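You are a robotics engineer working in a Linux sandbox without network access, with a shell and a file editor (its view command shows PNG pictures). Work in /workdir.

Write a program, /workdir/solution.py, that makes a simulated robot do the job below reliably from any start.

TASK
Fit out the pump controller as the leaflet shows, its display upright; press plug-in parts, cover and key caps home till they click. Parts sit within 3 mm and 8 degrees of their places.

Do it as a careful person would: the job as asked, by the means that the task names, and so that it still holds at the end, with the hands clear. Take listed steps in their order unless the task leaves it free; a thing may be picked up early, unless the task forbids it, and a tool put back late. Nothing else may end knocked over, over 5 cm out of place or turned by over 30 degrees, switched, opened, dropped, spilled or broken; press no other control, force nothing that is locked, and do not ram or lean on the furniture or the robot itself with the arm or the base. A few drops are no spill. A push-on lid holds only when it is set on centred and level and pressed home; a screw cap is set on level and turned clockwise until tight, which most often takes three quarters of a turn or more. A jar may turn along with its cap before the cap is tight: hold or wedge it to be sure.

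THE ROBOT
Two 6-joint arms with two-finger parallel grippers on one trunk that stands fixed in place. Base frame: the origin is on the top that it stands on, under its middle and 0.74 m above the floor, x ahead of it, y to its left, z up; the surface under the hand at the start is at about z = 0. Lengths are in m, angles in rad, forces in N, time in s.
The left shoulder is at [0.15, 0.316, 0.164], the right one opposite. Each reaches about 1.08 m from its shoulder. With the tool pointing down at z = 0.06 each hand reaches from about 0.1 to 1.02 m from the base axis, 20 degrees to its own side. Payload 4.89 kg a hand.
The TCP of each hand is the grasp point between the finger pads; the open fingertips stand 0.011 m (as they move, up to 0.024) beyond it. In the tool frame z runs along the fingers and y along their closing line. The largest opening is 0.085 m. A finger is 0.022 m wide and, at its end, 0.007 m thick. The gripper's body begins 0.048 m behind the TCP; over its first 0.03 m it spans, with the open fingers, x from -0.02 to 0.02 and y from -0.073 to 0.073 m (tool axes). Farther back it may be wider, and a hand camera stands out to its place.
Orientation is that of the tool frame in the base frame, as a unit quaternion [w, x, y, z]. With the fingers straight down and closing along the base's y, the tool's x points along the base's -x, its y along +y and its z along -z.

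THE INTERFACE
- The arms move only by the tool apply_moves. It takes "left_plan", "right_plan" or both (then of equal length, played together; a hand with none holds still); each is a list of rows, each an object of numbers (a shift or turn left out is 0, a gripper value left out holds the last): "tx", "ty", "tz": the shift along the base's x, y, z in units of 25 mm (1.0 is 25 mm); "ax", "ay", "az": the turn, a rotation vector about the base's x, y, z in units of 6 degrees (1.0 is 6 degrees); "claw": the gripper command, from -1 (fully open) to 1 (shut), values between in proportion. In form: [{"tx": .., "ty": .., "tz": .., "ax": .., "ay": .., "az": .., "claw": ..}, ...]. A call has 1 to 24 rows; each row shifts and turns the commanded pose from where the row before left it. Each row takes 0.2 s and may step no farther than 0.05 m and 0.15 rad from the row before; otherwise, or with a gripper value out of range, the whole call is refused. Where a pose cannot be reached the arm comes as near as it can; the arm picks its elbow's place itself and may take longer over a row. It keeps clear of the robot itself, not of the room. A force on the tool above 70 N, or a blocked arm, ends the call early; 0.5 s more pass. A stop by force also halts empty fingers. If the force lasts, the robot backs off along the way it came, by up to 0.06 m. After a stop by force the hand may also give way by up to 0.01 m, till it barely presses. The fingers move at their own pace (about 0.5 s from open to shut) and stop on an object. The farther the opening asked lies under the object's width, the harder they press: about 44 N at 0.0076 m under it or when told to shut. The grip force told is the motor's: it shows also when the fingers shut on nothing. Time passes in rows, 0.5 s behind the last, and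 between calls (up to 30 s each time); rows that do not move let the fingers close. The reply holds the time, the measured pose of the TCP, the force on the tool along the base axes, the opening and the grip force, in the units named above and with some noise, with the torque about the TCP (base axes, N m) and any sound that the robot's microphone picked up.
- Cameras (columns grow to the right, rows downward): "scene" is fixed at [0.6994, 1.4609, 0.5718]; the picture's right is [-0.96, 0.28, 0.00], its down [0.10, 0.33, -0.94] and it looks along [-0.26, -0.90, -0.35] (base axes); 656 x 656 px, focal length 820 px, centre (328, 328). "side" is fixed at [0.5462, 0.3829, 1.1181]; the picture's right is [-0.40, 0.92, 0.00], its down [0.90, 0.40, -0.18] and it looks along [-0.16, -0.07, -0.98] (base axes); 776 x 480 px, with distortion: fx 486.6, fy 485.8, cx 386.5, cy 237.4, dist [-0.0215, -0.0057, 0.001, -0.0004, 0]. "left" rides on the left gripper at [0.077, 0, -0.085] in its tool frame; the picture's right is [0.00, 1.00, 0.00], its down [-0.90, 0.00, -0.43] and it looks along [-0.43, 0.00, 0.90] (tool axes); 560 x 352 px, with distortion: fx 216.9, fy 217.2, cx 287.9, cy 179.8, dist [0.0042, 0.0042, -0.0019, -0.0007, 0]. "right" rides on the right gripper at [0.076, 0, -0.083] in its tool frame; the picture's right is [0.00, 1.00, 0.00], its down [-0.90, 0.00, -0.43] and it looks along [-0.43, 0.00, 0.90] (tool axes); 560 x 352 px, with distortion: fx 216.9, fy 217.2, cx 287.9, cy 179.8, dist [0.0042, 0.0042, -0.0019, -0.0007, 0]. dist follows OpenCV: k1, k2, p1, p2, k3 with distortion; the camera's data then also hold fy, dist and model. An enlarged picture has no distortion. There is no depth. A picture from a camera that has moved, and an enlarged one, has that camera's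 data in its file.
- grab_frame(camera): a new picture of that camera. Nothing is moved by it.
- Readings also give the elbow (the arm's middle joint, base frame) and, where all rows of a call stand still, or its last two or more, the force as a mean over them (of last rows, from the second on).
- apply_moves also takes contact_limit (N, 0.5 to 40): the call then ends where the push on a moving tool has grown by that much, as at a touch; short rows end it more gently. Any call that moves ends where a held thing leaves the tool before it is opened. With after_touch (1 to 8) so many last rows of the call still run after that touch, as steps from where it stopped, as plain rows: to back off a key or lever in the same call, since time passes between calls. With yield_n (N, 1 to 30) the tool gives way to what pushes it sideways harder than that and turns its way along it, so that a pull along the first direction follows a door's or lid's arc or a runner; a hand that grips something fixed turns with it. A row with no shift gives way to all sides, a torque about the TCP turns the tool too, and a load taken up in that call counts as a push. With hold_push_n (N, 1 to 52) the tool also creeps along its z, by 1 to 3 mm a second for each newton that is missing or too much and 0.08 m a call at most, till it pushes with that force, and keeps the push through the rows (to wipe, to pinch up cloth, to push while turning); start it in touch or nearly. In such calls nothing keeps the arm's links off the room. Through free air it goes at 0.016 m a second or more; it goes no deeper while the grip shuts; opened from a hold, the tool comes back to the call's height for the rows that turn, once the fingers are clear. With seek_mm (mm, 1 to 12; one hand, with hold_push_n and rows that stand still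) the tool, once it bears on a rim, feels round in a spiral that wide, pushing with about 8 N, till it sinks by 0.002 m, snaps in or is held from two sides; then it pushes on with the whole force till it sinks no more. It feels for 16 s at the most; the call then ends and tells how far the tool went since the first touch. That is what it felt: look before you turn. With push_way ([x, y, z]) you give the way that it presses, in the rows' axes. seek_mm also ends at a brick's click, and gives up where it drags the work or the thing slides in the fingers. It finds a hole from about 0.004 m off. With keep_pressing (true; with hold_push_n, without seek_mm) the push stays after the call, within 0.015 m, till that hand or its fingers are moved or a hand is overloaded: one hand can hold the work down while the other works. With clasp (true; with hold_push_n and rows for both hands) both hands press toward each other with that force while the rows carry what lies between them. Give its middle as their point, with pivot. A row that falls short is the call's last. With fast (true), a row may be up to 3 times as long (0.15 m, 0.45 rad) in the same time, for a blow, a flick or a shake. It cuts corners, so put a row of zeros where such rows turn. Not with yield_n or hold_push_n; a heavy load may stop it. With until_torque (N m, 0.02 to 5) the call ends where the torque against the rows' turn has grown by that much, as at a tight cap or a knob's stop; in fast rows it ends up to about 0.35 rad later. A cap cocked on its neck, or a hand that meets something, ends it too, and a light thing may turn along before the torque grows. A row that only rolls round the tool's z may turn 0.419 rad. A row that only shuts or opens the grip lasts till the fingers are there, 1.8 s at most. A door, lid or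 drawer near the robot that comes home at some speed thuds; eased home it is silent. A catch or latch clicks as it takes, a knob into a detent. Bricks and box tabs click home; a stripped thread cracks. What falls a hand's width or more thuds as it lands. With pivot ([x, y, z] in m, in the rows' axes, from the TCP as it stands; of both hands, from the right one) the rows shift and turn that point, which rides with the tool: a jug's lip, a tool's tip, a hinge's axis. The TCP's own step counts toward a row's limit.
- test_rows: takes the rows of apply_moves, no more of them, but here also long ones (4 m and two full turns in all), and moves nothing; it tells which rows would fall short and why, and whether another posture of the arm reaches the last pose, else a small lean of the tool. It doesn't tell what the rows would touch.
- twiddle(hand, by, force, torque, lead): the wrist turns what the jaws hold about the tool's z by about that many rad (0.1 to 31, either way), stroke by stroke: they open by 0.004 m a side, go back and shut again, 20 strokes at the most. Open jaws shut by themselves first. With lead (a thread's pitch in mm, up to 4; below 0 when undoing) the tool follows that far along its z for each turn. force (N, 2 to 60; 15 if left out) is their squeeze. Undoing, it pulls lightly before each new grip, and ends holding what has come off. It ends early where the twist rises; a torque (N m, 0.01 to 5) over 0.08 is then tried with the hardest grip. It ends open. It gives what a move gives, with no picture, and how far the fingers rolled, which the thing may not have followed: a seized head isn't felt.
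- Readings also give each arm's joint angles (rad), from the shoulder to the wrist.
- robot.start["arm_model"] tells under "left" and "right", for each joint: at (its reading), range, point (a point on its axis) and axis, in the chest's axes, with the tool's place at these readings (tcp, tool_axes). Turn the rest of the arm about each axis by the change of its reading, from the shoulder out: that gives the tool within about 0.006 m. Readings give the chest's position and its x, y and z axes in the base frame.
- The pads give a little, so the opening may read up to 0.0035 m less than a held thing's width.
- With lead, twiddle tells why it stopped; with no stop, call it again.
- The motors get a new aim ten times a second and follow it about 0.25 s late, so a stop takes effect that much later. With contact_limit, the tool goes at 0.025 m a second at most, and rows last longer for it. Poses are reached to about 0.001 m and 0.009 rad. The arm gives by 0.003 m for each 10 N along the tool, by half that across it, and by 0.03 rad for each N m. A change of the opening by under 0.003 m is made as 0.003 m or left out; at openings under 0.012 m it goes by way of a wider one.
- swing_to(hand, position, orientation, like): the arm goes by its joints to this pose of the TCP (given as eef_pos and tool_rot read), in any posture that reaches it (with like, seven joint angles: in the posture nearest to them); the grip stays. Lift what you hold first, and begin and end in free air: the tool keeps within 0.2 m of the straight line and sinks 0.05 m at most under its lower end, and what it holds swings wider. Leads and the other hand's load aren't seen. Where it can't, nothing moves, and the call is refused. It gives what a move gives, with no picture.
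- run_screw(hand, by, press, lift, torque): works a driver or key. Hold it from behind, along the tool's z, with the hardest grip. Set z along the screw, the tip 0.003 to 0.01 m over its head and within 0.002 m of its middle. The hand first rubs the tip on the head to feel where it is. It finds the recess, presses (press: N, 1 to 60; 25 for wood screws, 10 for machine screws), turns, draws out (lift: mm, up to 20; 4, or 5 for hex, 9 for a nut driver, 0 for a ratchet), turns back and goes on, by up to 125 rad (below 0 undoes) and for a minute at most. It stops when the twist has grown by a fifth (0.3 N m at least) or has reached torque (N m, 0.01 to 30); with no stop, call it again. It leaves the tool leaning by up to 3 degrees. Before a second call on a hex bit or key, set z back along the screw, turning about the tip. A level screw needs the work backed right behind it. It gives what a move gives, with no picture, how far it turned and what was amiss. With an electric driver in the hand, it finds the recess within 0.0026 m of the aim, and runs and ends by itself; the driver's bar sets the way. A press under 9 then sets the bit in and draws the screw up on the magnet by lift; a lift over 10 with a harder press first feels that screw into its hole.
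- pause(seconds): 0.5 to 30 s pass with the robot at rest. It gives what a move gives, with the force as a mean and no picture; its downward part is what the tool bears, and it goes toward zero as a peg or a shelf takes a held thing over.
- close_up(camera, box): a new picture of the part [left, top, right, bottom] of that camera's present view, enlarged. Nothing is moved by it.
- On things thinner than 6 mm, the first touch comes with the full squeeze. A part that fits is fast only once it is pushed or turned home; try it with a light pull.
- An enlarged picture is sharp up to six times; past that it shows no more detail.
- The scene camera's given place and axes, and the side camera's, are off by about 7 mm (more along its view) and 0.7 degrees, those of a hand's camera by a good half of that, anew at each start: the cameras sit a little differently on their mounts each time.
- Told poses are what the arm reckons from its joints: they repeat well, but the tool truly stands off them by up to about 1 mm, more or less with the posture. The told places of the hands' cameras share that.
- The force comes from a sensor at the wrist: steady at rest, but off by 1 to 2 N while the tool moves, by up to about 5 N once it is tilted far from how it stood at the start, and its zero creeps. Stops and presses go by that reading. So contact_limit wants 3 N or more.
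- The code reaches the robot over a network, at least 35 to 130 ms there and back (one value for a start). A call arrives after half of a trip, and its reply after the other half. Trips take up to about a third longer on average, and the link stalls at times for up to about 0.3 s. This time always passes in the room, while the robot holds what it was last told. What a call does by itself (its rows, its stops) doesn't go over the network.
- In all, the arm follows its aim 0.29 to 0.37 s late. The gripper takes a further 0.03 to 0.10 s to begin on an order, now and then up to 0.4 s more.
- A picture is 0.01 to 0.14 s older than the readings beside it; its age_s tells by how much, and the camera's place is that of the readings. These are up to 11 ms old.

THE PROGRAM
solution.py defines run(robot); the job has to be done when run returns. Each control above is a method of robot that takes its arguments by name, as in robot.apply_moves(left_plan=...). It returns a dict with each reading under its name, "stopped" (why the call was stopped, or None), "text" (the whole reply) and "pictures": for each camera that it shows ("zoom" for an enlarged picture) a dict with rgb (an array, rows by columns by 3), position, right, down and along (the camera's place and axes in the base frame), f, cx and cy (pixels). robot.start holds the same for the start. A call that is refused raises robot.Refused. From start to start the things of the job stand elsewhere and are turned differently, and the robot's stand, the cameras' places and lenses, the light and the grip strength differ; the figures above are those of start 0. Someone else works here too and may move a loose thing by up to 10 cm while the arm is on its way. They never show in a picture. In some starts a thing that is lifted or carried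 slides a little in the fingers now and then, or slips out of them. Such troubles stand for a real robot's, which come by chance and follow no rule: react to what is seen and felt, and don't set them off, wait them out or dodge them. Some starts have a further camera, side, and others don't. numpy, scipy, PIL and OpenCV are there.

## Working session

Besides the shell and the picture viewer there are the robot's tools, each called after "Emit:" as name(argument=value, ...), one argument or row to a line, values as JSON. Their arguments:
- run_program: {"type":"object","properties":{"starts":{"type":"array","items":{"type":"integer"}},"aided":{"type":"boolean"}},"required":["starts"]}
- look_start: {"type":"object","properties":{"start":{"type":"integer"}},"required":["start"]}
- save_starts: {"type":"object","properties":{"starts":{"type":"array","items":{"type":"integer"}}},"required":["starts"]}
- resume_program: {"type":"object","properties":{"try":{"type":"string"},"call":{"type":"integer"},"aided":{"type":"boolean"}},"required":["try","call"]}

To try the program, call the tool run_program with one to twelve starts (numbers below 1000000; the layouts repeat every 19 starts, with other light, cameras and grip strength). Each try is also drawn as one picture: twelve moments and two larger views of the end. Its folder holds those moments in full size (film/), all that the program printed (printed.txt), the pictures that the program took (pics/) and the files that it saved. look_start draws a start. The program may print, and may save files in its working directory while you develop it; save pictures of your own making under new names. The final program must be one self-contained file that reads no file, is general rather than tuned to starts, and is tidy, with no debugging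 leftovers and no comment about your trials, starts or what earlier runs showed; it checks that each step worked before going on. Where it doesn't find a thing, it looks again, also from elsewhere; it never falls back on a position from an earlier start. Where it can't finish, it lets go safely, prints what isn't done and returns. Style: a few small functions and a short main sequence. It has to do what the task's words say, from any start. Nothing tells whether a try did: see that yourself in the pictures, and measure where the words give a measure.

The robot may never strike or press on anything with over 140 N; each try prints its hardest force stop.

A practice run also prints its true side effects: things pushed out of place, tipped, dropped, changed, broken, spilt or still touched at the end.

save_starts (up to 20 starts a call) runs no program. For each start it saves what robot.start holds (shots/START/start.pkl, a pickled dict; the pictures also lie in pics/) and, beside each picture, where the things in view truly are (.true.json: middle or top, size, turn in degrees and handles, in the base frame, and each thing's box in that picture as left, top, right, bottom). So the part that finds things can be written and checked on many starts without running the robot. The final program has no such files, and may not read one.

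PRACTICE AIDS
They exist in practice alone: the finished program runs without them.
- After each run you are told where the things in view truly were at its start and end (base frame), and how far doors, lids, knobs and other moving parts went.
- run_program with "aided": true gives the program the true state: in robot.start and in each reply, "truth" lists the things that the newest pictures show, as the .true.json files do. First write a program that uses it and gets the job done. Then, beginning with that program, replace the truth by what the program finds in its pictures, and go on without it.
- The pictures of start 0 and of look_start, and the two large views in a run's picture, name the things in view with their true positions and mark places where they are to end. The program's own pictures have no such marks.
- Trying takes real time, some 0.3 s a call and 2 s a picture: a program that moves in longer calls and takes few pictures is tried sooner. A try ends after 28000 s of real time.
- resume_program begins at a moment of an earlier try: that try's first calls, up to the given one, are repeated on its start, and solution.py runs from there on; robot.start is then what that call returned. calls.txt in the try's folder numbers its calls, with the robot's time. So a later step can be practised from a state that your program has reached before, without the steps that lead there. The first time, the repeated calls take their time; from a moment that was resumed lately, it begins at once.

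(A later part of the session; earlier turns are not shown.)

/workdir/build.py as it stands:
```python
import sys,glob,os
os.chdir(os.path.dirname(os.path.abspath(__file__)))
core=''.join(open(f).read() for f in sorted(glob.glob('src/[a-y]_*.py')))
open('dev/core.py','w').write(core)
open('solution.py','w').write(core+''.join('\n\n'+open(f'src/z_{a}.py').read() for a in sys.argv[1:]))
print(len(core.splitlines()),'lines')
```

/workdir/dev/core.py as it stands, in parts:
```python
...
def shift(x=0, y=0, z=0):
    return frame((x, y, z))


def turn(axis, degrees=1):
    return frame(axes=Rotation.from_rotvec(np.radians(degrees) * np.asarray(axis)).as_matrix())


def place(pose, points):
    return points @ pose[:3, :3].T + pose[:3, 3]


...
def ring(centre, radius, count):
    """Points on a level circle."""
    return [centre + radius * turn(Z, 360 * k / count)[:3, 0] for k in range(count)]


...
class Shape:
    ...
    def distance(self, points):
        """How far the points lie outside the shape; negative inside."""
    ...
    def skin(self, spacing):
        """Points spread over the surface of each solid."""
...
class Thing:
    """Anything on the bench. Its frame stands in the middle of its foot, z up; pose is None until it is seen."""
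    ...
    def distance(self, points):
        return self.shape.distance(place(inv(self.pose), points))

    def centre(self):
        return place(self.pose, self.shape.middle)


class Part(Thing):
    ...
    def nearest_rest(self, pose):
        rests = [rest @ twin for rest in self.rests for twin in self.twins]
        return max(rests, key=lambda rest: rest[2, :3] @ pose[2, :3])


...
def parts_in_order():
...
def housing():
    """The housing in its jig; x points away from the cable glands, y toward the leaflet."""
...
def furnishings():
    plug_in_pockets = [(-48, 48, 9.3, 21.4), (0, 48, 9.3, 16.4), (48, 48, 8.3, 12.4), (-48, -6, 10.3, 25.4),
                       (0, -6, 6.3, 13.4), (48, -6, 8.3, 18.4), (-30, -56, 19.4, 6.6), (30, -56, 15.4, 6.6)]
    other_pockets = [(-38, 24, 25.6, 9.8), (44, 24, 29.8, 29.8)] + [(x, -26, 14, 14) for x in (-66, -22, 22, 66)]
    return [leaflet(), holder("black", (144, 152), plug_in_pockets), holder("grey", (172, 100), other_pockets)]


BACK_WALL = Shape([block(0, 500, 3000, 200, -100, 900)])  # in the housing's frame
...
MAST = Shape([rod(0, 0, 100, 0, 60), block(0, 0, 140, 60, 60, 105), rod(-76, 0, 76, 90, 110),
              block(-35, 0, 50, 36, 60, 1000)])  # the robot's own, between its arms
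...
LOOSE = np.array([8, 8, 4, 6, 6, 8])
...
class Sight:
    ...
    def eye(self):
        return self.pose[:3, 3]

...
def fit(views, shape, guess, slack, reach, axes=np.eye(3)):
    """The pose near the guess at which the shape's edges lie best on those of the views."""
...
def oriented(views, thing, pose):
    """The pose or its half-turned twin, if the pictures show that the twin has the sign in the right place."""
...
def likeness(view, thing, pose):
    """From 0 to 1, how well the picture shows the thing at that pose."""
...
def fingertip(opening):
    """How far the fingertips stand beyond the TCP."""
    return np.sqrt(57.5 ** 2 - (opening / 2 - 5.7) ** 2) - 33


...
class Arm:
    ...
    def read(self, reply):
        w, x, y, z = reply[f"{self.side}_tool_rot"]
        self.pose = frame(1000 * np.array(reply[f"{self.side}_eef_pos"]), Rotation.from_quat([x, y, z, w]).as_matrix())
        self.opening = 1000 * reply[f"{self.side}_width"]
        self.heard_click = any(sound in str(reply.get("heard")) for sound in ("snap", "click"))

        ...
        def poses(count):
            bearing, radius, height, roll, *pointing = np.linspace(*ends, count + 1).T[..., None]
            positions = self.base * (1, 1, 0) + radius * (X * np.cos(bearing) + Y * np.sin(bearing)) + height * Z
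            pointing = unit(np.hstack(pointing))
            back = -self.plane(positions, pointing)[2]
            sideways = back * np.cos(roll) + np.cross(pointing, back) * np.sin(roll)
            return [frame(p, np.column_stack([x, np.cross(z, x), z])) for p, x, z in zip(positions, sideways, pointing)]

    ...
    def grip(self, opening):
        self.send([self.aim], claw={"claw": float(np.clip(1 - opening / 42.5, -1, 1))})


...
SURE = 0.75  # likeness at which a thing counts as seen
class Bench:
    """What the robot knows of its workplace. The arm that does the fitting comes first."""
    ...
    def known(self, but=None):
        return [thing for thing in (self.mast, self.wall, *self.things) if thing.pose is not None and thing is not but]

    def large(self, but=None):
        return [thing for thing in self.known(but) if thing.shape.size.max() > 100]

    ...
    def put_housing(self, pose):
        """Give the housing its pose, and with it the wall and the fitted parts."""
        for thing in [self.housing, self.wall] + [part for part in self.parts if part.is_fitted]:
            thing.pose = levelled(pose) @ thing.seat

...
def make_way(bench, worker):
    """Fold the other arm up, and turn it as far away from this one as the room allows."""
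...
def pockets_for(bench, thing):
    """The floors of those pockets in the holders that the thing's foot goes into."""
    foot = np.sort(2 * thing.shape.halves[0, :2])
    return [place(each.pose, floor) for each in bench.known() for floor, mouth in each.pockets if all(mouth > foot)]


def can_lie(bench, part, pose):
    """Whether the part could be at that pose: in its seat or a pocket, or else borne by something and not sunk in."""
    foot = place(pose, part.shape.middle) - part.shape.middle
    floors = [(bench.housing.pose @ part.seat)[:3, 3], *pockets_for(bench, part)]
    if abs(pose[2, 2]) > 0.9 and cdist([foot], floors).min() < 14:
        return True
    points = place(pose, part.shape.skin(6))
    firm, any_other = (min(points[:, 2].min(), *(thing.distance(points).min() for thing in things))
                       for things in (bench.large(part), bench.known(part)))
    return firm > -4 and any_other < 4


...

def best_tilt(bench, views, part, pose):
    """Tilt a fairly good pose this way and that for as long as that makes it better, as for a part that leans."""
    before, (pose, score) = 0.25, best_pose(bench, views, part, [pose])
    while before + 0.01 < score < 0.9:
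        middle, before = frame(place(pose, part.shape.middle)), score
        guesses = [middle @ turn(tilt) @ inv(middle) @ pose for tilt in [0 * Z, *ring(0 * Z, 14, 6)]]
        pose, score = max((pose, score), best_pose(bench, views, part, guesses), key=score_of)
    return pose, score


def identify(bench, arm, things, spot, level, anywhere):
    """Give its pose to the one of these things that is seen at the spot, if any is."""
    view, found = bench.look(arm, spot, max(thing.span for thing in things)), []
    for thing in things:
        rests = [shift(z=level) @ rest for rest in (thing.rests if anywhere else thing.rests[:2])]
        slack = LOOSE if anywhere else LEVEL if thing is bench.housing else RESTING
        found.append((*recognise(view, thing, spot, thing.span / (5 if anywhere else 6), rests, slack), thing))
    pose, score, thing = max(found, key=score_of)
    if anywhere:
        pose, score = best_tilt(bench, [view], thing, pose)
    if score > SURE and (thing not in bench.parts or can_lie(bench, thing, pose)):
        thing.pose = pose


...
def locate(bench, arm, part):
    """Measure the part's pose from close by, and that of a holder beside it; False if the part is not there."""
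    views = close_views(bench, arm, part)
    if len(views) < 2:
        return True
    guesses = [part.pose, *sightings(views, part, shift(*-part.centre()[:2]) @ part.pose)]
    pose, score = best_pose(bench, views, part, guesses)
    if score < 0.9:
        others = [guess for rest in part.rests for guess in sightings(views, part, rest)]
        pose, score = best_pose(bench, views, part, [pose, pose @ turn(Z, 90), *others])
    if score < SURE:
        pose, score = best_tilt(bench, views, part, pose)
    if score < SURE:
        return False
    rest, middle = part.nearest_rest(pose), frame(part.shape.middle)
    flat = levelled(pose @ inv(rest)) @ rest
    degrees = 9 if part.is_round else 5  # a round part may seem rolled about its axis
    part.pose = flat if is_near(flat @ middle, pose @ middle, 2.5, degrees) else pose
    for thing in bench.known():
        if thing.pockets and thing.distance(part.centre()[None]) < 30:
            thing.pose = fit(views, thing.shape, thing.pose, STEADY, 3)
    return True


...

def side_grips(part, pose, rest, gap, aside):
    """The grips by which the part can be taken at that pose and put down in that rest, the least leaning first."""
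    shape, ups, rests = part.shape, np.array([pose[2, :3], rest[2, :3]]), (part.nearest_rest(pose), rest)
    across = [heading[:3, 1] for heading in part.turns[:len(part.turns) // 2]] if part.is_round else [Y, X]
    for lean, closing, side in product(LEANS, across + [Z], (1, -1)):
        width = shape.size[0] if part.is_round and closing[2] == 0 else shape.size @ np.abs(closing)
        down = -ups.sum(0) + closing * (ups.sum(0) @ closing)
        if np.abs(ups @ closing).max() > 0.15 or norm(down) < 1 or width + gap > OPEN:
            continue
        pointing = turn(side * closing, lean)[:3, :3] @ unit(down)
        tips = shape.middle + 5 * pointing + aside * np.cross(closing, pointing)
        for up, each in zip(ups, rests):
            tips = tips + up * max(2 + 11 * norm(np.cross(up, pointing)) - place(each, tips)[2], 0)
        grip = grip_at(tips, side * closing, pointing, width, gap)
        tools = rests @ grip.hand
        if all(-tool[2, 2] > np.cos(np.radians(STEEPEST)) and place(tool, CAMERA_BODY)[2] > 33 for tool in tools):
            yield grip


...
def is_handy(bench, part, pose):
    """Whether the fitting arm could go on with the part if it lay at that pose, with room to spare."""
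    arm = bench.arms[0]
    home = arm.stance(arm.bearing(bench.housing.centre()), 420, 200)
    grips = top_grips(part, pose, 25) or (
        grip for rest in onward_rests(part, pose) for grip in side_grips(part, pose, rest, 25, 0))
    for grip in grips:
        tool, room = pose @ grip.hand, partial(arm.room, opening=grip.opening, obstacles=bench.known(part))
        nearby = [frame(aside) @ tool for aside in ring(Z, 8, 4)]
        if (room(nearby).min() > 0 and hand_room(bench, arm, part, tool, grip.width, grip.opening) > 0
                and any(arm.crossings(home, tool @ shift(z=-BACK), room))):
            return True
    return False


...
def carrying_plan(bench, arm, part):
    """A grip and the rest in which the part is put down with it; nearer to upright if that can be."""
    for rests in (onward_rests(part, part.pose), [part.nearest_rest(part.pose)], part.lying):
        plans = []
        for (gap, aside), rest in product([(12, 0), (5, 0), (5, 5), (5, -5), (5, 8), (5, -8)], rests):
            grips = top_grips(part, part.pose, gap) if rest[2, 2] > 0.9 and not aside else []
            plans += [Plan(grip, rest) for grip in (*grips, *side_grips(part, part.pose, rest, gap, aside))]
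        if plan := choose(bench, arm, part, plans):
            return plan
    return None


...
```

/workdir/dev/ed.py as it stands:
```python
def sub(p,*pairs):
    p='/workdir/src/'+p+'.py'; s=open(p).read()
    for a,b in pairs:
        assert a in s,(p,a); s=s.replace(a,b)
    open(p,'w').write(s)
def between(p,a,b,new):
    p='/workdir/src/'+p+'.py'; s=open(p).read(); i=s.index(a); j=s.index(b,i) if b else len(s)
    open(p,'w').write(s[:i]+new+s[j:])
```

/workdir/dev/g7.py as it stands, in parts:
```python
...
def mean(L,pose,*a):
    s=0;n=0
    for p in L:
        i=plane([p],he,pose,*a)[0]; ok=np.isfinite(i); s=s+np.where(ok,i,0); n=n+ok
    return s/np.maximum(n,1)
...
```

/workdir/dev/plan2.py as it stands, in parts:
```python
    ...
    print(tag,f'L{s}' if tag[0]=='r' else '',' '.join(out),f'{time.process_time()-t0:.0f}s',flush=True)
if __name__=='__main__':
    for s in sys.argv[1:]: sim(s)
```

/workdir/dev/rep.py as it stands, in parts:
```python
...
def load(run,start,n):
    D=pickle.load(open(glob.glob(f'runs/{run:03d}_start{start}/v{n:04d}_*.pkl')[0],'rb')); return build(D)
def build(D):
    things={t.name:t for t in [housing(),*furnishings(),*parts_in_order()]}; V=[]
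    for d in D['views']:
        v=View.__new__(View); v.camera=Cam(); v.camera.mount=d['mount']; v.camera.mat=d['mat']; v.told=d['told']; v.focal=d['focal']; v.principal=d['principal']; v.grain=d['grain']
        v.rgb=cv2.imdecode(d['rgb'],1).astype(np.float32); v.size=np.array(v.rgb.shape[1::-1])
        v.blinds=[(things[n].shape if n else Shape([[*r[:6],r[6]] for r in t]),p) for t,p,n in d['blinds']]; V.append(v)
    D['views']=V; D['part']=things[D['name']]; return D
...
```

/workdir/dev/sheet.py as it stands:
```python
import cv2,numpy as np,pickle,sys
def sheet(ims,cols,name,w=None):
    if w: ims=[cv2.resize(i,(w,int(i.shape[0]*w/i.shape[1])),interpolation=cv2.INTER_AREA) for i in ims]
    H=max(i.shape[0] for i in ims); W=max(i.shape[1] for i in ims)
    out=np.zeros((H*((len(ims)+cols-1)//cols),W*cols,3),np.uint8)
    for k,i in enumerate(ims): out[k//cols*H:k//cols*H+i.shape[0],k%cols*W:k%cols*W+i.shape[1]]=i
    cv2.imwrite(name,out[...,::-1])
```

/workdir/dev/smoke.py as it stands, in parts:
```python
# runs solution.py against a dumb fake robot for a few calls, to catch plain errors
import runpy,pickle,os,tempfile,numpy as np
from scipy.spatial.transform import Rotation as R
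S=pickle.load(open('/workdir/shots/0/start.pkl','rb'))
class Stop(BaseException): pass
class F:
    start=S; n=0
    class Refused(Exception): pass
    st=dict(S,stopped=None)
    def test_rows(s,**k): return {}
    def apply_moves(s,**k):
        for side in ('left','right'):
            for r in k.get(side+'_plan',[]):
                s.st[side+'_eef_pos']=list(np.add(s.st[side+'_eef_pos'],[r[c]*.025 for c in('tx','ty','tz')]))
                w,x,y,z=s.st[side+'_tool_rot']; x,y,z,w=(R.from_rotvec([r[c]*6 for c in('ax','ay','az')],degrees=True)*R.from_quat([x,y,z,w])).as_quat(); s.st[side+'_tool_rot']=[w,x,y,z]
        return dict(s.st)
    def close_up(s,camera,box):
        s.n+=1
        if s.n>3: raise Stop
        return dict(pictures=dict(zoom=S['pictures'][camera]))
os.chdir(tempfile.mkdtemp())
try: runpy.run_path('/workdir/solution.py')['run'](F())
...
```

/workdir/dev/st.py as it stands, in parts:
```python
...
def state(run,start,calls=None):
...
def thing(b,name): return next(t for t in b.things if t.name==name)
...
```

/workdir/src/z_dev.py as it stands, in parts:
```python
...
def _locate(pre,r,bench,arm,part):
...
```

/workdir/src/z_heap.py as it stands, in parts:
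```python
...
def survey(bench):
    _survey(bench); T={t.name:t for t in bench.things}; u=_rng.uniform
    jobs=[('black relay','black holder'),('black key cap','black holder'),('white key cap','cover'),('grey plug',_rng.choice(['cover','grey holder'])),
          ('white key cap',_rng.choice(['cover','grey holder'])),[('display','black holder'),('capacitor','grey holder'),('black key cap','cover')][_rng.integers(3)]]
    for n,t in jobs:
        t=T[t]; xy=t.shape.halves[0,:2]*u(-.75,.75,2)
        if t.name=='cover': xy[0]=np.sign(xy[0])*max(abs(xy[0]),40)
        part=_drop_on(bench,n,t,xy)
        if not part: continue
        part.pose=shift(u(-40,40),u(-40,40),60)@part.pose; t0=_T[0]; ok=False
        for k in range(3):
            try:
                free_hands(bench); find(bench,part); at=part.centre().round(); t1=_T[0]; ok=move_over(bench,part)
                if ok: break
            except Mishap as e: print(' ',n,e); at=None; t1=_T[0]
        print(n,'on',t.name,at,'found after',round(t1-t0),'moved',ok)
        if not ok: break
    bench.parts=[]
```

View /workdir/v/a.jpg

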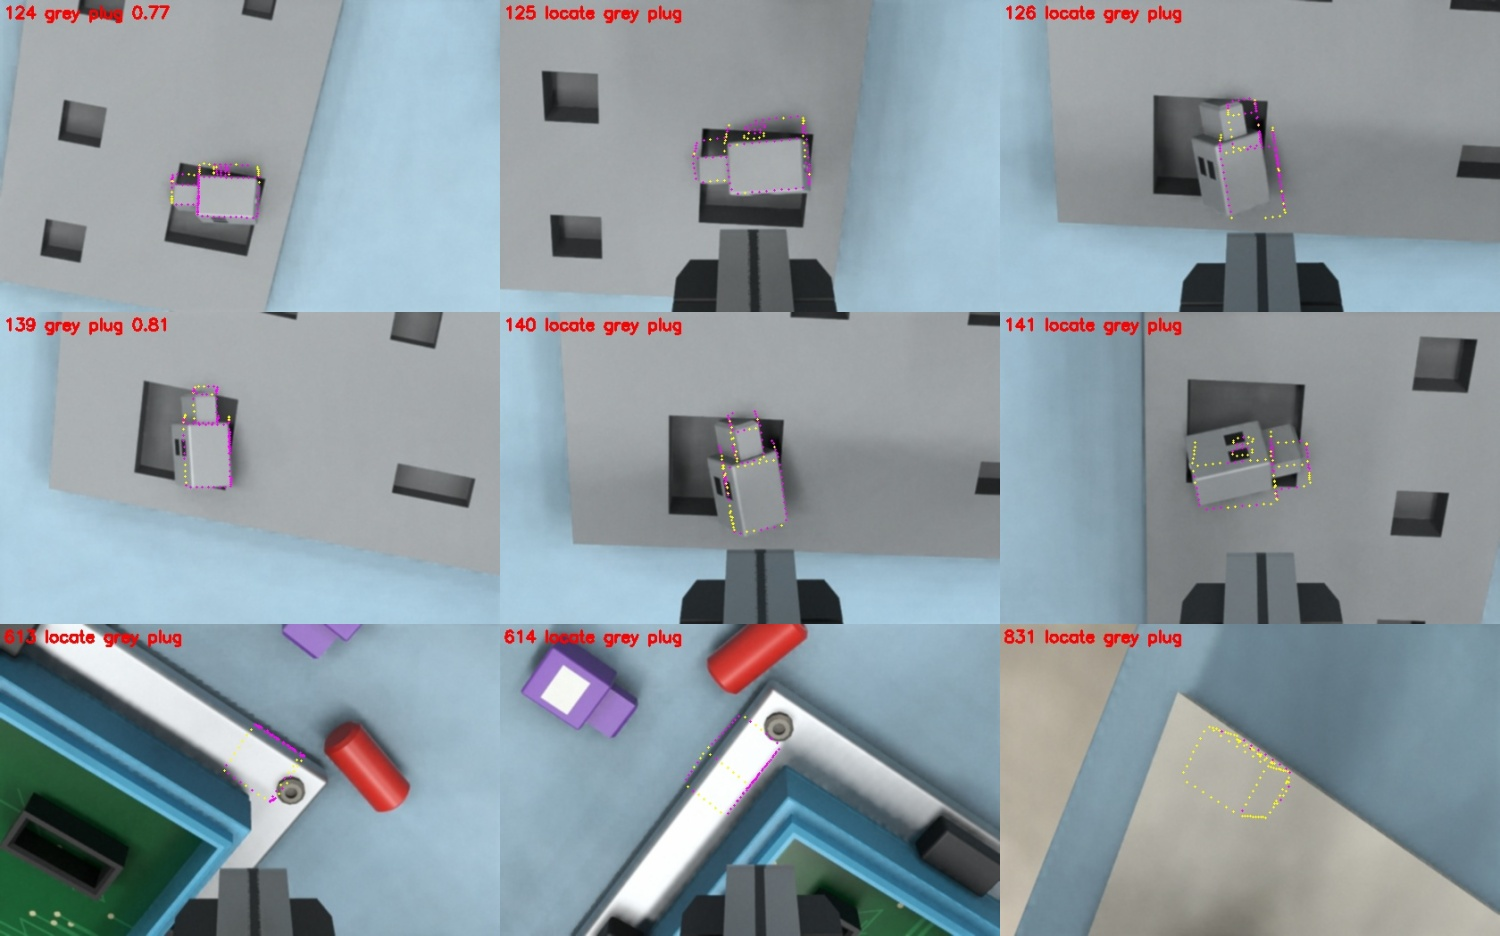

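```bash
cd /workdir && cp dev/core.py dev/core_old.py && python3 - <<'E'
import sys; sys.path.insert(0,'dev')
from ed import *
between('e_bench','def can_lie(bench, part, pose):','def best_tilt(','''def can_lie(bench, part, pose, play=4):
    """Whether the part could be at that pose: in its seat or a pocket, or else borne by something and not sunk in."""
    middle = place(pose, part.shape.middle)
    floors = [(bench.housing.pose @ part.seat)[:3, 3], *pockets_for(bench, part)]
    if abs(pose[2, 2]) > 0.9 and cdist([middle - part.shape.middle], floors).min() < 14:
        return True
    if any(norm(middle - place(each.pose, floor)) < 0.65 * mouth[0]
           for each in bench.known() for floor, mouth in each.pockets):
        return True
    points = place(pose, part.shape.skin(6))
    firm, any_other = (min(points[:, 2].min(), *(thing.distance(points).min() for thing in things))
                       for things in (bench.large(part), bench.known(part)))
    return firm > -play and any_other < play


def best_pose(bench, views, part, guesses):
    """The pose near one of the guesses that suits all the views best, and how well it does."""
    play = 4 if len(views) > 1 else 6  # one view tells little of the depth

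    def rated(guess):
        pose = oriented(views, part, fit(views, part.shape, guess, LOOSE, max(part.span / 40, 3)))
        score = np.mean([likeness(view, part, pose) for view in views])
        return pose, score if can_lie(bench, part, pose, play) else 0.7 * score

    return max(map(rated, guesses), key=score_of)


''')
sub('e_bench',('''ring(0 * Z, 14, 6)]]
''','''ring(0 * Z, 14, 6)]]
        guesses += [pose @ turn(Z, roll) for roll in (25, -25, 45, -45)]
'''),
('''    if score > SURE and (thing not in bench.parts or can_lie(bench, thing, pose)):''','''    if score > SURE and (anywhere or thing not in bench.parts or can_lie(bench, thing, pose)):'''),
('''    if len(views) < 2:
        return True
''','''    if len(views) < 2:
        return best_pose(bench, views, part, [part.pose])[1] > SURE if views else can_lie(bench, part, part.pose)
'''))
E
python3 build.py dev; cat > dev/reloc.py <<'E'
# replay locate() on dumped views: reloc.py RUN START name [x,y,z radius]
from rep import *
import core,sys,time
from multiprocessing import Pool
def bench_for(run,s,part):
    b=Bench.__new__(Bench); b.housing,b.furnishings,b.parts=housing(),furnishings(),[part if p.name==part.name else p for p in parts_in_order()]
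    b.things=[b.housing,*b.furnishings,*b.parts]; b.mast,b.wall=Thing('mast',MAST,pose=np.eye(4)),Thing('wall',BACK_WALL); P=pickle.load(open(f'runs/{run:03d}_start{s}/poses.pkl','rb'))
    for t in b.things: t.pose=P[t.name]
    b.put_housing(b.housing.pose); return b
def job(a):
    run,s,f=a; D=build(pickle.load(open(f,'rb'))); part=D['part']; b=bench_for(run,s,part); part.pose=D['guess']; core.close_views=lambda *a:D['views']; t=time.time()
    r=core.locate(b,None,part); p=part.pose; up=np.abs(p[2,:3])
    return f[-16:-11],len(D['views']),'was',not np.allclose(D['guess'],D['pose']),'now',bool(r),part.centre().round().tolist(),round(float(np.degrees(np.arccos(min(1,up.max()))))),[round(float(likeness(v,part,p)),2) for v in D['views']],f'{time.time()-t:.0f}s'
if __name__=='__main__':
    run,s,name=int(sys.argv[1]),sys.argv[2],sys.argv[3]; J=[]
    for f in sorted(glob.glob(f'runs/{run:03d}_start{s}/v*_locate.pkl')):
        D=pickle.load(open(f,'rb'))
        if D['name']==name and (len(sys.argv)<5 or (norm(D['guess'][:3,3]-eval(sys.argv[4]))<abs(float(sys.argv[5])))==(float(sys.argv[5])>0)): J.append((run,s,f))
    with Pool(2) as p:
        for r in p.imap(job,J[:int(sys.argv[6]) if len(sys.argv)>6 else 12]): print(*r)
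E
time python3 dev/reloc.py 38 306 "grey plug" 358,-574,17 30; python3 dev/reloc.py 36 303 "blue relay" 588,155,5 20
```

```text
1627 lines
v0126 2 was False now True [358.0, -574.0, 17.0] 32 [0.99, 0.97] 7s
v0134 2 was False now True [358.0, -574.0, 17.0] 32 [0.96, 0.98] 5s
v0141 2 was False now False [356.0, -572.0, 19.0] 8 [0.56, 0.42] 8s
v0153 2 was False now False [367.0, -587.0, 20.0] 8 [0.42, 0.44] 5s
v0202 2 was False now True [359.0, -574.0, 17.0] 33 [1.0, 0.99] 1s
v0266 2 was False now False [356.0, -572.0, 19.0] 6 [0.47, 0.45] 7s
v0270 2 was False now True [358.0, -574.0, 17.0] 31 [1.0, 0.98] 5s
v0328 2 was False now False [351.0, -587.0, 19.0] 3 [0.49, 0.37] 8s
v0357 2 was False now True [357.0, -574.0, 18.0] 31 [0.98, 0.9] 1s
v0456 2 was False now False [389.0, -557.0, 22.0] 47 [0.17, 0.2] 5s
v0508 2 was False now False [357.0, -566.0, 22.0] 9 [0.63, 0.2] 8s
v0596 2 was False now True [358.0, -574.0, 17.0] 33 [0.99, 0.97] 1s
v0106 2 was False now False [599.0, 148.0, 9.0] 35 [0.4, 0.35] 6s
v0142 2 was False now False [596.0, 145.0, 6.0] 26 [0.33, 0.59] 12s
v0146 2 was False now True [594.0, 148.0, 14.0] 37 [0.97, 1.0] 7s
v0160 2 was False now False [593.0, 151.0, 12.0] 12 [0.41, 0.24] 6s
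v0182 2 was False now False [595.0, 145.0, 7.0] 20 [0.47, 0.48] 6s
v0189 2 was False now False [594.0, 153.0, 13.0] 1 [0.3, 0.56] 8s
v0237 2 was False now False [599.0, 146.0, 8.0] 25 [0.43, 0.44] 7s
v0283 2 was False now True [595.0, 148.0, 14.0] 38 [0.98, 0.95] 9s
v0287 2 was True now True [594.0, 148.0, 14.0] 38 [0.95, 0.91] 6s
v0289 2 was True now True [595.0, 147.0, 14.0] 38 [0.97, 0.97] 1s
v0313 2 was True now True [589.0, 158.0, 6.0] 0 [0.98, 0.89] 1s
real	0m35.579s
user	0m57.498s
sys	0m5.510s
```

```bash
cd /workdir && (time python3 dev/reloc.py 38 306 "grey plug" 358,-574,17 -30 90) 2>&1 | grep -v "now False"; python3 dev/reloc.py 36 309 "black relay" 575,391,21 -30 60 | grep -v "now False"; cat dev/p5.py dev/st.py; sed -n 1,40p dev/plan2.py
```

```text
v0115 2 was True now True [539.0, -90.0, 7.0] 0 [0.89, 0.83] 1s
v0614 2 was True now True [445.0, -384.0, 12.0] 26 [0.84, 0.79] 9s
v0831 0 was False now True [756.0, -334.0, 14.0] 12 [] 0s

real	2m31.369s
user	4m45.339s
sys	0m13.831s
v0201 2 was True now True [696.0, 420.0, 7.0] 0 [0.93, 0.65] 7s
from st import *
def diag(b,part,ai,n=5):
    arm=b.arms[ai]
    if ai: make_way(b,arm)
    print(part.name,part.centre(),part.pose[:3,2],'other',b.other(arm).pose[:3,3])
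    def show(g):
        t=part.pose@g.hand; r=hand_room(b,arm,part,t,g.width,g.opening)
        return r,(t[:3,2].round(2).tolist(),t[:3,0].round(2).tolist(),g.width,gaps(b,arm,t,g.opening,part,6),r.round(1),'self',arm.room([t],g.opening,[]).round(),arm.rolls(t[None]).round(),[b.way(arm,x,g.opening) is not None for x in (t@shift(z=-BACK),shift(z=LIFT)@t)] if r>0 else '')
    for rest in (part.rests[0],part.nearest_rest(part.pose)):
        R=sorted([show(g) for g in (*top_grips(part,part.pose,5),*side_grips(part,part.pose,rest,5,0))],key=lambda x:-x[0])
        for r in R[:n]: print(*r[1])
        print()
    plan=carrying_plan(b,arm,part)
    if plan:
        g,rest=plan; print('plan',show(g)[1],rest[2,:3]); setpose(arm,shift(z=LIFT)@part.pose@g.hand,g.width); arm.held=inv(g.hand)
        print('spots',len(free_spots(b,arm,part))); t=time.time()
        for pose in islice(free_places(b,arm,part,rest),5): print(pose[:3,3],pose[:3,2],b.way(arm,shift(z=LIFT)@pose@g.hand,g.width,part) is not None,round(time.time()-t,1))
        load = place(arm.held, part.shape.skin(part.shape.size.max() / 8))
        for h in (0,30,80,150,250,350): print(h,arm.room([shift(z=h)@arm.pose],g.width,b.obstacles(arm,part),12,load).round(1),gaps(b,arm,shift(z=h)@arm.pose,g.width,part),end='; ')
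if __name__=='__main__':
    b=state(int(sys.argv[1]),int(sys.argv[2])); diag(b,thing(b,sys.argv[3]),int(sys.argv[4]))
# bench from a state dump: st.load(run,start,calls=None)
from fake import *
import glob,re
def state(run,start,calls=None):
    fs=sorted(glob.glob(f'runs/{run:03d}_start{start}/state*.pkl'),key=lambda f:int(re.findall(r'state(\d+)',f)[0]))
    if calls==0: S=dict(poses=pickle.load(open(f'runs/{run:03d}_start{start}/poses.pkl','rb')),fitted=[])
    else: S=pickle.load(open([f for f in fs if calls is None or int(re.findall(r'state(\d+)',f)[0])<=calls][-1],'rb'))
    b=make(start%19,S['poses'])
    for p in b.parts: p.is_fitted=p.name in S['fitted']
    b.put_housing(b.housing.pose); return b
def thing(b,name): return next(t for t in b.things if t.name==name)
def gaps(b,arm,tool,opening,but=None,limit=15):
    skin=place(tool,gripper_skin(round(opening))); balls=arm.links(tool[None])[0][0]; out={}
    for o in b.obstacles(arm,but):
        d=o.distance(skin); e=o.distance(balls)-arm.RADII; e[:arm.NEAR_BASE]=99
        if d.min()<limit: out[getattr(o,'name','arm')]=(round(float(d.min()),1),gripper_skin(round(opening))[d.argmin()].round().tolist())
        if e.min()<limit+10: out[getattr(o,'name','arm')+'/ball']=(round(float(e.min()),1),int(e.argmin()))
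    return out
# offline planning test: real surveyed layouts (S) or random ones (rS)
from st import *
from plan import layout
def real(s):
    fs=[f for f in glob.glob('runs/*/poses.pkl') if int(re.findall(r'start(\d+)',f)[0])%19==s and int(f[5:8])>=14]
    if not fs: return None
    P=pickle.load(open(max(fs),'rb')); L=layout(s)
    return {k:P.get(k) if P.get(k) is not None else L[k] for k in L}
def random_layout(seed):
    rng=np.random.default_rng(seed); have=[s for s in range(19) if real(s)]; s=rng.choice(have); P=real(s)
    b=make(s,P); H=P['housing']
    for p in b.parts: p.pose=None
    Ls=[layout(k) for k in range(19) if (k==2)==(s==2)]
    for p in [b.parts[10]]+b.parts:
        while p.pose is None:
            L=Ls[rng.integers(len(Ls))]; names=['cover'] if p.name=='cover' else [n for n in L if n not in ('cover','housing','leaflet') and 'holder' not in n] if s==2 else [n for n in L if (('cap' in n or n=='display') and 'cap' in p.name or p.name=='display' and 'cap' in n or n==p.name)]
            src=L.get(names[rng.integers(len(names))])
            if src is None: continue
            xy=(H@inv(L['housing'])@src)[:2,3]+rng.normal(0,25,2)
            rest=p.rests[0] if p.name in('cover','display','capacitor') else p.rests[1]
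            pose=shift(*xy)@turn(Z,rng.uniform(0,360))@rest; pts=place(pose,p.shape.skin(5))
            if min(t.distance(pts).min() for t in b.known())>15 and min(norm((pts-a.base)[:,:2],axis=1).min() for a in b.arms)>110 and place(inv(P['leaflet']),pts)[:,1].max()<0 or 0: p.pose=pose
            elif p.name=='cover' and min(t.distance(pts).min() for t in b.known())>15: p.pose=pose
    return s,{t.name:t.pose for t in b.things}
def moved_layout(seed):
    rng=np.random.default_rng(seed)
    while True:
        s=int(rng.integers(19)); P=real(s); H=P['housing']
        G=shift(rng.uniform(330,520),rng.uniform(-330,330))@turn(Z,rng.choice([-45,-90,-135,-60,-120])); P={k:G@inv(H)@v for k,v in P.items()}
        T={t.name:t for t in [housing(),*furnishings(),*parts_in_order()]}; ok=True
        for k,v in P.items():
            pts=place(v,T[k].shape.skin(T[k].shape.size.max()/6)); d=[norm(pts[:,:2]-[60,y],axis=1) for y in (420,-420)]
            if min(d[0].min(),d[1].min())<(250 if k=='leaflet' else 130) or MAST.distance(pts).min()<25 or pts[:,0].min()<20 or (k!='leaflet' and min(d[0].mean(),d[1].mean())>800): ok=False
        if ok: print('   ',seed,G[:2,3].round(),round(heading_of(G)),end=' '); return s,P
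def sim(tag,only=None):
    s,P=random_layout(int(tag[1:])) if tag[0]=='r' else moved_layout(int(tag[1:])) if tag[0]=='m' else (int(tag),real(int(tag)))
    if P is None: return
    b=make(s,P); out=[]; t0=time.process_time()
    Bench.look=lambda b,a,*k:b.sight(a,a.pose)
    for part in b.parts:
```

```bash
cd /workdir && cat > dev/pocket.py <<'E'
from st import *
from rep import build
import core,reloc
f='runs/038_start306/v0126_locate.pkl'; D=build(pickle.load(open(f,'rb'))); part=D['part']; b=reloc.bench_for(38,'306',part); part.pose=D['guess']; core.close_views=lambda *a:D['views']; core.locate(b,None,part); pose=part.pose
b=state(38,306,0); part=thing(b,'grey plug'); part.pose=pose; print(pose.round(2))
for arm in b.arms[:1]:
    make_way(b,arm)
    for pl in (carrying_plan,shoving_plan):
        t=time.time(); p=pl(b,arm,part); print(arm.side,pl.__name__,p and ((pose@p.grip.hand@shift(z=fingertip(p.grip.width))).round(2),p.grip.width,p.goal[2].round(1)),round(time.time()-t,1))
E
python3 dev/pocket.py
```

```text
[[  -0.1   -0.3    1.   344.3]
 [   0.9    0.5    0.2 -576.7]
 [  -0.5    0.8    0.2   14.6]
 [   0.     0.     0.     1. ]]
right carrying_plan None 0.0
right shoving_plan None 17.4
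```

```bash
cd /workdir && python3 - <<'E'
import sys; sys.path.insert(0,'dev')
from ed import *
sub('f_job',('def side_grips(part, pose, rest, gap, aside):','def side_grips(part, pose, rest, gap, aside=0, sunk=0):'),
('''    shape, ups, rests = part.shape, np.array([pose[2, :3], rest[2, :3]]), (part.nearest_rest(pose), rest)
''','''    shape, ups = part.shape, np.array([pose[2, :3], rest[2, :3]])
    rests = shift(z=-sunk) @ part.nearest_rest(pose), rest
'''),
('if np.abs(ups @ closing).max() > 0.15 or norm','if any(np.abs(ups @ closing) > (0.3, 0.15)) or norm'),
('side_grips(part, pose, rest, 25, 0))','side_grips(part, pose, rest, 25))'),
('''nearer to upright if that can be."""
''','''nearer to upright if that can be."""
    skin = place(part.pose, part.shape.skin(4))
    sunk = max([0] + [-thing.distance(skin).min() for thing in bench.known() if thing.pockets])
'''),
('side_grips(part, part.pose, rest, gap, aside))]','side_grips(part, part.pose, rest, gap, aside, sunk))]'))
E
python3 build.py dev; awk 'length>120' src/[a-f]_*.py; python3 dev/pocket.py; sed -n 40,90p dev/plan2.py
```

```text
1630 lines
[[  -0.1   -0.3    1.   344.3]
 [   0.9    0.5    0.2 -576.7]
 [  -0.5    0.8    0.2   14.6]
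 [   0.     0.     0.     1. ]]
right carrying_plan (array([[  -0.2,    1. ,    0.2,  360.2],
       [   1. ,    0.2,   -0.1, -578.8],
       [  -0.1,    0.2,   -1. ,   23.9],
       [   0. ,    0. ,    0. ,    1. ]]), np.float64(29.0), array([-0.,  1.,  0.,  7.])) 1.6
right shoving_plan None 17.8
    for part in b.parts:
        steps=''; arm=b.arms[0]; t1=time.process_time()
        if only and part.name!=only: part.is_fitted=True; b.put_housing(b.housing.pose); continue
        if only: return b,part
        at=part.centre().round()[:2]
        try:
            for k in range(5):
                arm=b.arms[0]; n=len(close_views(b,arm,part))
                if n<2: steps+=f'v{n}'
                plan=seating_plan(b,arm,part)
                if plan:
                    g,seat=plan; setpose(arm,shift(z=LIFT)@part.pose@g.hand,g.width); arm.held=inv(g.hand)
                    if not b.go(arm,shift(z=entry_height(b,part,seat)+14)@b.housing.pose@seat@g.hand,part): raise Mishap('no way to seat')
                    setpose(arm,b.housing.pose@seat@g.hand@shift(z=-BACK),g.width+5); arm.held=None; part.is_fitted=True; b.put_housing(b.housing.pose); steps+='S'; break
                plan=carrying_plan(b,arm,part)
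                if not plan:
                    arm=b.arms[1]; make_way(b,arm); n=len(close_views(b,arm,part)); plan=carrying_plan(b,arm,part); steps+='h'+(f'v{n}' if n<2 else '')
                if not plan: raise Mishap('no grip')
                g,rest=plan; part.tried.append(part.pose@g.hand); setpose(arm,shift(z=LIFT)@part.pose@g.hand,g.width); arm.held=inv(g.hand)
                for pose in islice(free_places(b,arm,part,rest),40):
                    if b.go(arm,shift(z=LIFT)@pose@g.hand,part): break
                else: pose=part.pose; steps+='(back)'
                part.pose=pose; setpose(arm,pose@g.hand@shift(z=-BACK),g.width+12); arm.held=None
                steps+=('U' if rest[2,2]>.9 else 'L')+('' if g.opening-g.width>6 else "'")
                make_way(b,b.arms[0])
            else: raise Mishap('loop')
        except Mishap as e:
            steps+=f'!{e} {part.name}@{at}'; part.is_fitted=True; b.put_housing(b.housing.pose)
            for a in b.arms: a.held=None; setpose(a,a.stance(a.bearing(a.pose[:3,3]) if a is b.arms[0] else 45*-a.sense,360,400))
            make_way(b,b.arms[0])
        dt=time.process_time()-t1
        out.append(steps+(f'({dt:.0f}s)' if dt>10 else ''))
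    print(tag,f'L{s}' if tag[0]=='r' else '',' '.join(out),f'{time.process_time()-t0:.0f}s',flush=True)
if __name__=='__main__':
    for s in sys.argv[1:]: sim(s)
```

```bash
cd /workdir && python3 - <<'E'
import sys; sys.path.insert(0,'dev')
from ed import *
sub('f_job',('''    skin = place(part.pose, part.shape.skin(4))
    sunk = max([0] + [-thing.distance(skin).min() for thing in bench.known() if thing.pockets])
''','''    underside = part.centre() - place(part.nearest_rest(part.pose), part.shape.middle)
    sunk = max([0] + [-thing.distance(underside[None])[0] for thing in bench.known() if thing.pockets])
'''))
E
python3 build.py dev; sed -i 's/(carrying_plan,shoving_plan)/(carrying_plan,)/' dev/pocket.py; python3 dev/pocket.py; (python3 dev/plan2.py 0 1 2 3 4 5 6 7 8 9 > /tmp/p_a.txt &  python3 dev/plan2.py 10 11 12 13 14 15 16 17 18 > /tmp/p_b.txt; wait); cat /tmp/p_a.txt /tmp/p_b.txt
```

```text
1630 lines
[[  -0.1   -0.3    1.   344.3]
 [   0.9    0.5    0.2 -576.7]
 [  -0.5    0.8    0.2   14.6]
 [   0.     0.     0.     1. ]]
right carrying_plan (array([[  -0.2,    1. ,    0.2,  360.4],
       [   1. ,    0.2,    0.1, -580. ],
       [   0.1,    0.2,   -1. ,   23.1],
       [   0. ,    0. ,    0. ,    1. ]]), np.float64(29.0), array([-0.,  1.,  0.,  7.])) 1.7
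Still running in the background as job /tmp/bash_jobs.1000/1a9bdb86889a (pid 11865).
```

```bash
cd /workdir && kill -- -$(cat /tmp/bash_jobs.1000/1a9bdb86889a/pid) 2>/dev/null; cp src_bak_c9/f_job.py src/f_job.py && python3 - <<'E'
import sys; sys.path.insert(0,'dev')
from ed import *
sub('e_bench',('''    middle = place(pose, part.shape.middle)
    floors = [(bench.housing.pose @ part.seat)[:3, 3], *pockets_for(bench, part)]
    if abs(pose[2, 2]) > 0.9 and cdist([middle - part.shape.middle], floors).min() < 14:
        return True
    if any(norm(middle - place(each.pose, floor)) < 0.65 * mouth[0]
           for each in bench.known() for floor, mouth in each.pockets):
        return True
''','''    foot = place(pose, part.shape.middle) - part.shape.middle
    floors = [(bench.housing.pose @ part.seat)[:3, 3], *pockets_for(bench, part)]
    if abs(pose[2, 2]) > 0.9 and cdist([foot], floors).min() < 14:
        return True
'''))
s=open('src/z_heap.py').read()
i=s.index("    jobs=[('black relay'"); j=s.index("    for n,t in jobs:")
s=s[:i]+"    jobs=[('black relay','black holder'),('white key cap','cover'),('black relay','black holder')]\n"+s[j:]
s=s.replace("shift(u(-40,40),u(-40,40),60)","shift(u(-40,40),u(-40,40),30)").replace("for k in range(3):","for k in range(1):")
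open('src/z_heap.py','w').write(s)
E
diff -r src_bak_c9 src -x 'z_*'; python3 build.py dev heap && python3 dev/smoke.py
```

```text
diff -r -x 'z_*' src_bak_c9/c_vision.py src/c_vision.py
231a232,237
> def peaks_of(grid, merit, least, apart):
>     """The points of the grid at which the merit is over the least and the highest so many cells wide; best first."""
>     is_peak = (merit > least) & (merit == cv2.dilate(merit, np.ones((apart, apart))))
>     return grid[is_peak][np.argsort(-merit[is_peak])]
> 
> 
235c241
<     grid = np.dstack(np.meshgrid(view.eye[0] + span, view.eye[1] + span, 10.0)).reshape(len(span), -1, 3)
---
>     grid = np.dstack(np.meshgrid(view.eye[0] + span, view.eye[1] + span, 10.0))
239,241c245
<     patch *= 0.3 + cv2.GaussianBlur(mat, (0, 0), outer)
<     is_peak = (patch > 0.04) & (patch == cv2.dilate(patch, np.ones((int(3 * inner) + 5,) * 2)))
<     spots = grid[is_peak][np.argsort(-patch[is_peak])]
---
>     spots = peaks_of(grid, patch * (0.3 + cv2.GaussianBlur(mat, (0, 0), outer)), 0.04, int(3 * inner) + 5)
242a247,258
> 
> 
> def stray_spots(view, shape, pose):
>     """Where the picture has edges on the bare part of the shape's flat top, the strongest first."""
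>     x, y, z = shape.halves[0]
>     grid = place(pose, np.dstack(np.meshgrid(np.arange(-x, x, 2), np.arange(-y, y, 2), 2 * z)))
>     points, own = grid.reshape(-1, 3), place(pose, shape.edges[:, :3])
>     is_clear = ((cdist(points, own).min(1) > 3.5) & view.shows(points + Z)).reshape(grid.shape[:2])
>     regions = cv2.connectedComponents(cv2.erode(is_clear.astype(np.uint8), np.ones((2, 2))), connectivity=4)[1]
>     is_bare = regions == np.bincount(regions[regions > 0], minlength=2)[1:].argmax() + 1
>     edges = norm(view.sample(view.edge_field(2), grid), axis=2) * is_bare
>     return peaks_of(grid, cv2.GaussianBlur(edges, (0, 0), 4), 0.02, 13)
diff -r -x 'z_*' src_bak_c9/e_bench.py src/e_bench.py
24a25,28
>     def supports(self):
>         """What a part may have fallen on: the housing, the holders and the cover."""
>         return [thing for thing in self.large() if thing.shape.size.max() < 300]
> 
90c94
<     """Where the lines of sight to these spots come down on the housing, a holder or the cover."""
---
>     """Where the lines of sight to these spots come down on a support."""
92,93c96
<     supports = [thing for thing in bench.large() if thing.shape.size.max() < 300]
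<     is_close = np.min([thing.distance(rays) for thing in supports], axis=0) < 4
---
>     is_close = np.min([thing.distance(rays) for thing in bench.supports()], axis=0) < 4
96a100,109
> def strays(bench, arm, wide):
>     """Spots and levels at which something of any colour seems to lie on a holder or the cover."""
>     for support in bench.supports():
>         if support is not bench.housing and wide.share_in_view(support.shape, support.pose) > 0.5:
>             view = bench.look(arm, support.centre(), 230)
>             pose = fit([view], support.shape, support.pose, MEASURED, 3)
>             for spot in stray_spots(view, support.shape, pose)[:3]:
>                 yield view.at_height(spot[None], spot[2] + 7)[0], spot[2]
> 
> 
103c116
< def can_lie(bench, part, pose):
---
> def can_lie(bench, part, pose, play=4):
112c125
<     return firm > -4 and any_other < 4
---
>     return firm > -play and any_other < play
116a130,131
>     play = 4 if len(views) > 1 else 6  # one view tells little of the depth
> 
120c135
<         return pose, score if can_lie(bench, part, pose) else 0.7 * score
---
>         return pose, score if can_lie(bench, part, pose, play) else 0.7 * score
130a146
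>         guesses += [pose @ turn(Z, roll) for roll in (25, -25, 45, -45)]
141c157
<         found.append((*recognise(view, thing, spot, thing.span / 6, rests, slack), thing))
---
>         found.append((*recognise(view, thing, spot, thing.span / (5 if anywhere else 6), rests, slack), thing))
145c161
<     if score > SURE and (thing not in bench.parts or can_lie(bench, thing, pose)):
---
>     if score > SURE and (anywhere or thing not in bench.parts or can_lie(bench, thing, pose)):
148a165,177
> def likely_places(bench, arm, wide, thing, anywhere):
>     """Spots and levels at which the thing may lie; anywhere: also in pockets and on other things."""
>     wide.blinds = bench.sight(arm, arm.pose).blinds
>     spots = likely_spots(wide, thing)
>     is_bare = wide.shows(wide.at_height(spots, 3))
>     yield from ((spot, 0) for spot in spots[is_bare][:4])
>     if anywhere:
>         floors = [floor for floor in pockets_for(bench, thing) if wide.shows(floor[None] + 20 * Z)]
>         yield from strays(bench, arm, wide)
>         yield from ((floor + 12 * Z, floor[2]) for floor in floors)
>         yield from ((spot, spot[2] - 6) for spot in on_top(bench, wide, spots[~is_bare])[:4])
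> 
> 
150c179
<     """Look for the things from where the hand is; anywhere: also in odd poses, in pockets and on other things."""
---
>     """Look for the things from where the hand is; anywhere: also in odd places and poses."""
153,161c182,183
<         wide.blinds = bench.sight(arm, arm.pose).blinds
<         spots = likely_spots(wide, thing)
<         is_bare = wide.shows(wide.at_height(spots, 3))
<         places = [(spot, 0) for spot in spots[is_bare][:4]]
<         if anywhere:
<             floors = [floor for floor in pockets_for(bench, thing) if wide.shows(floor[None] + 20 * Z)]
<             places += [(floor + 12 * Z, floor[2]) for floor in floors]
<             places += [(spot, spot[2] - 6) for spot in on_top(bench, wide, spots[~is_bare])[:4]]
<         for spot, level in places:
---
>         places = likely_places(bench, arm, wide, thing, anywhere)
>         while thing.pose is None and (where := next(places, None)):
164,165c186
<             if thing.pose is None:
<                 identify(bench, arm, rivals, spot, level, anywhere)
---
>             identify(bench, arm, rivals, *where, anywhere)
293c314
<         return True
---
>         return best_pose(bench, views, part, [part.pose])[1] > SURE if views else can_lie(bench, part, part.pose)
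1624 lines
end 0.0 14 2
smoke ok
```

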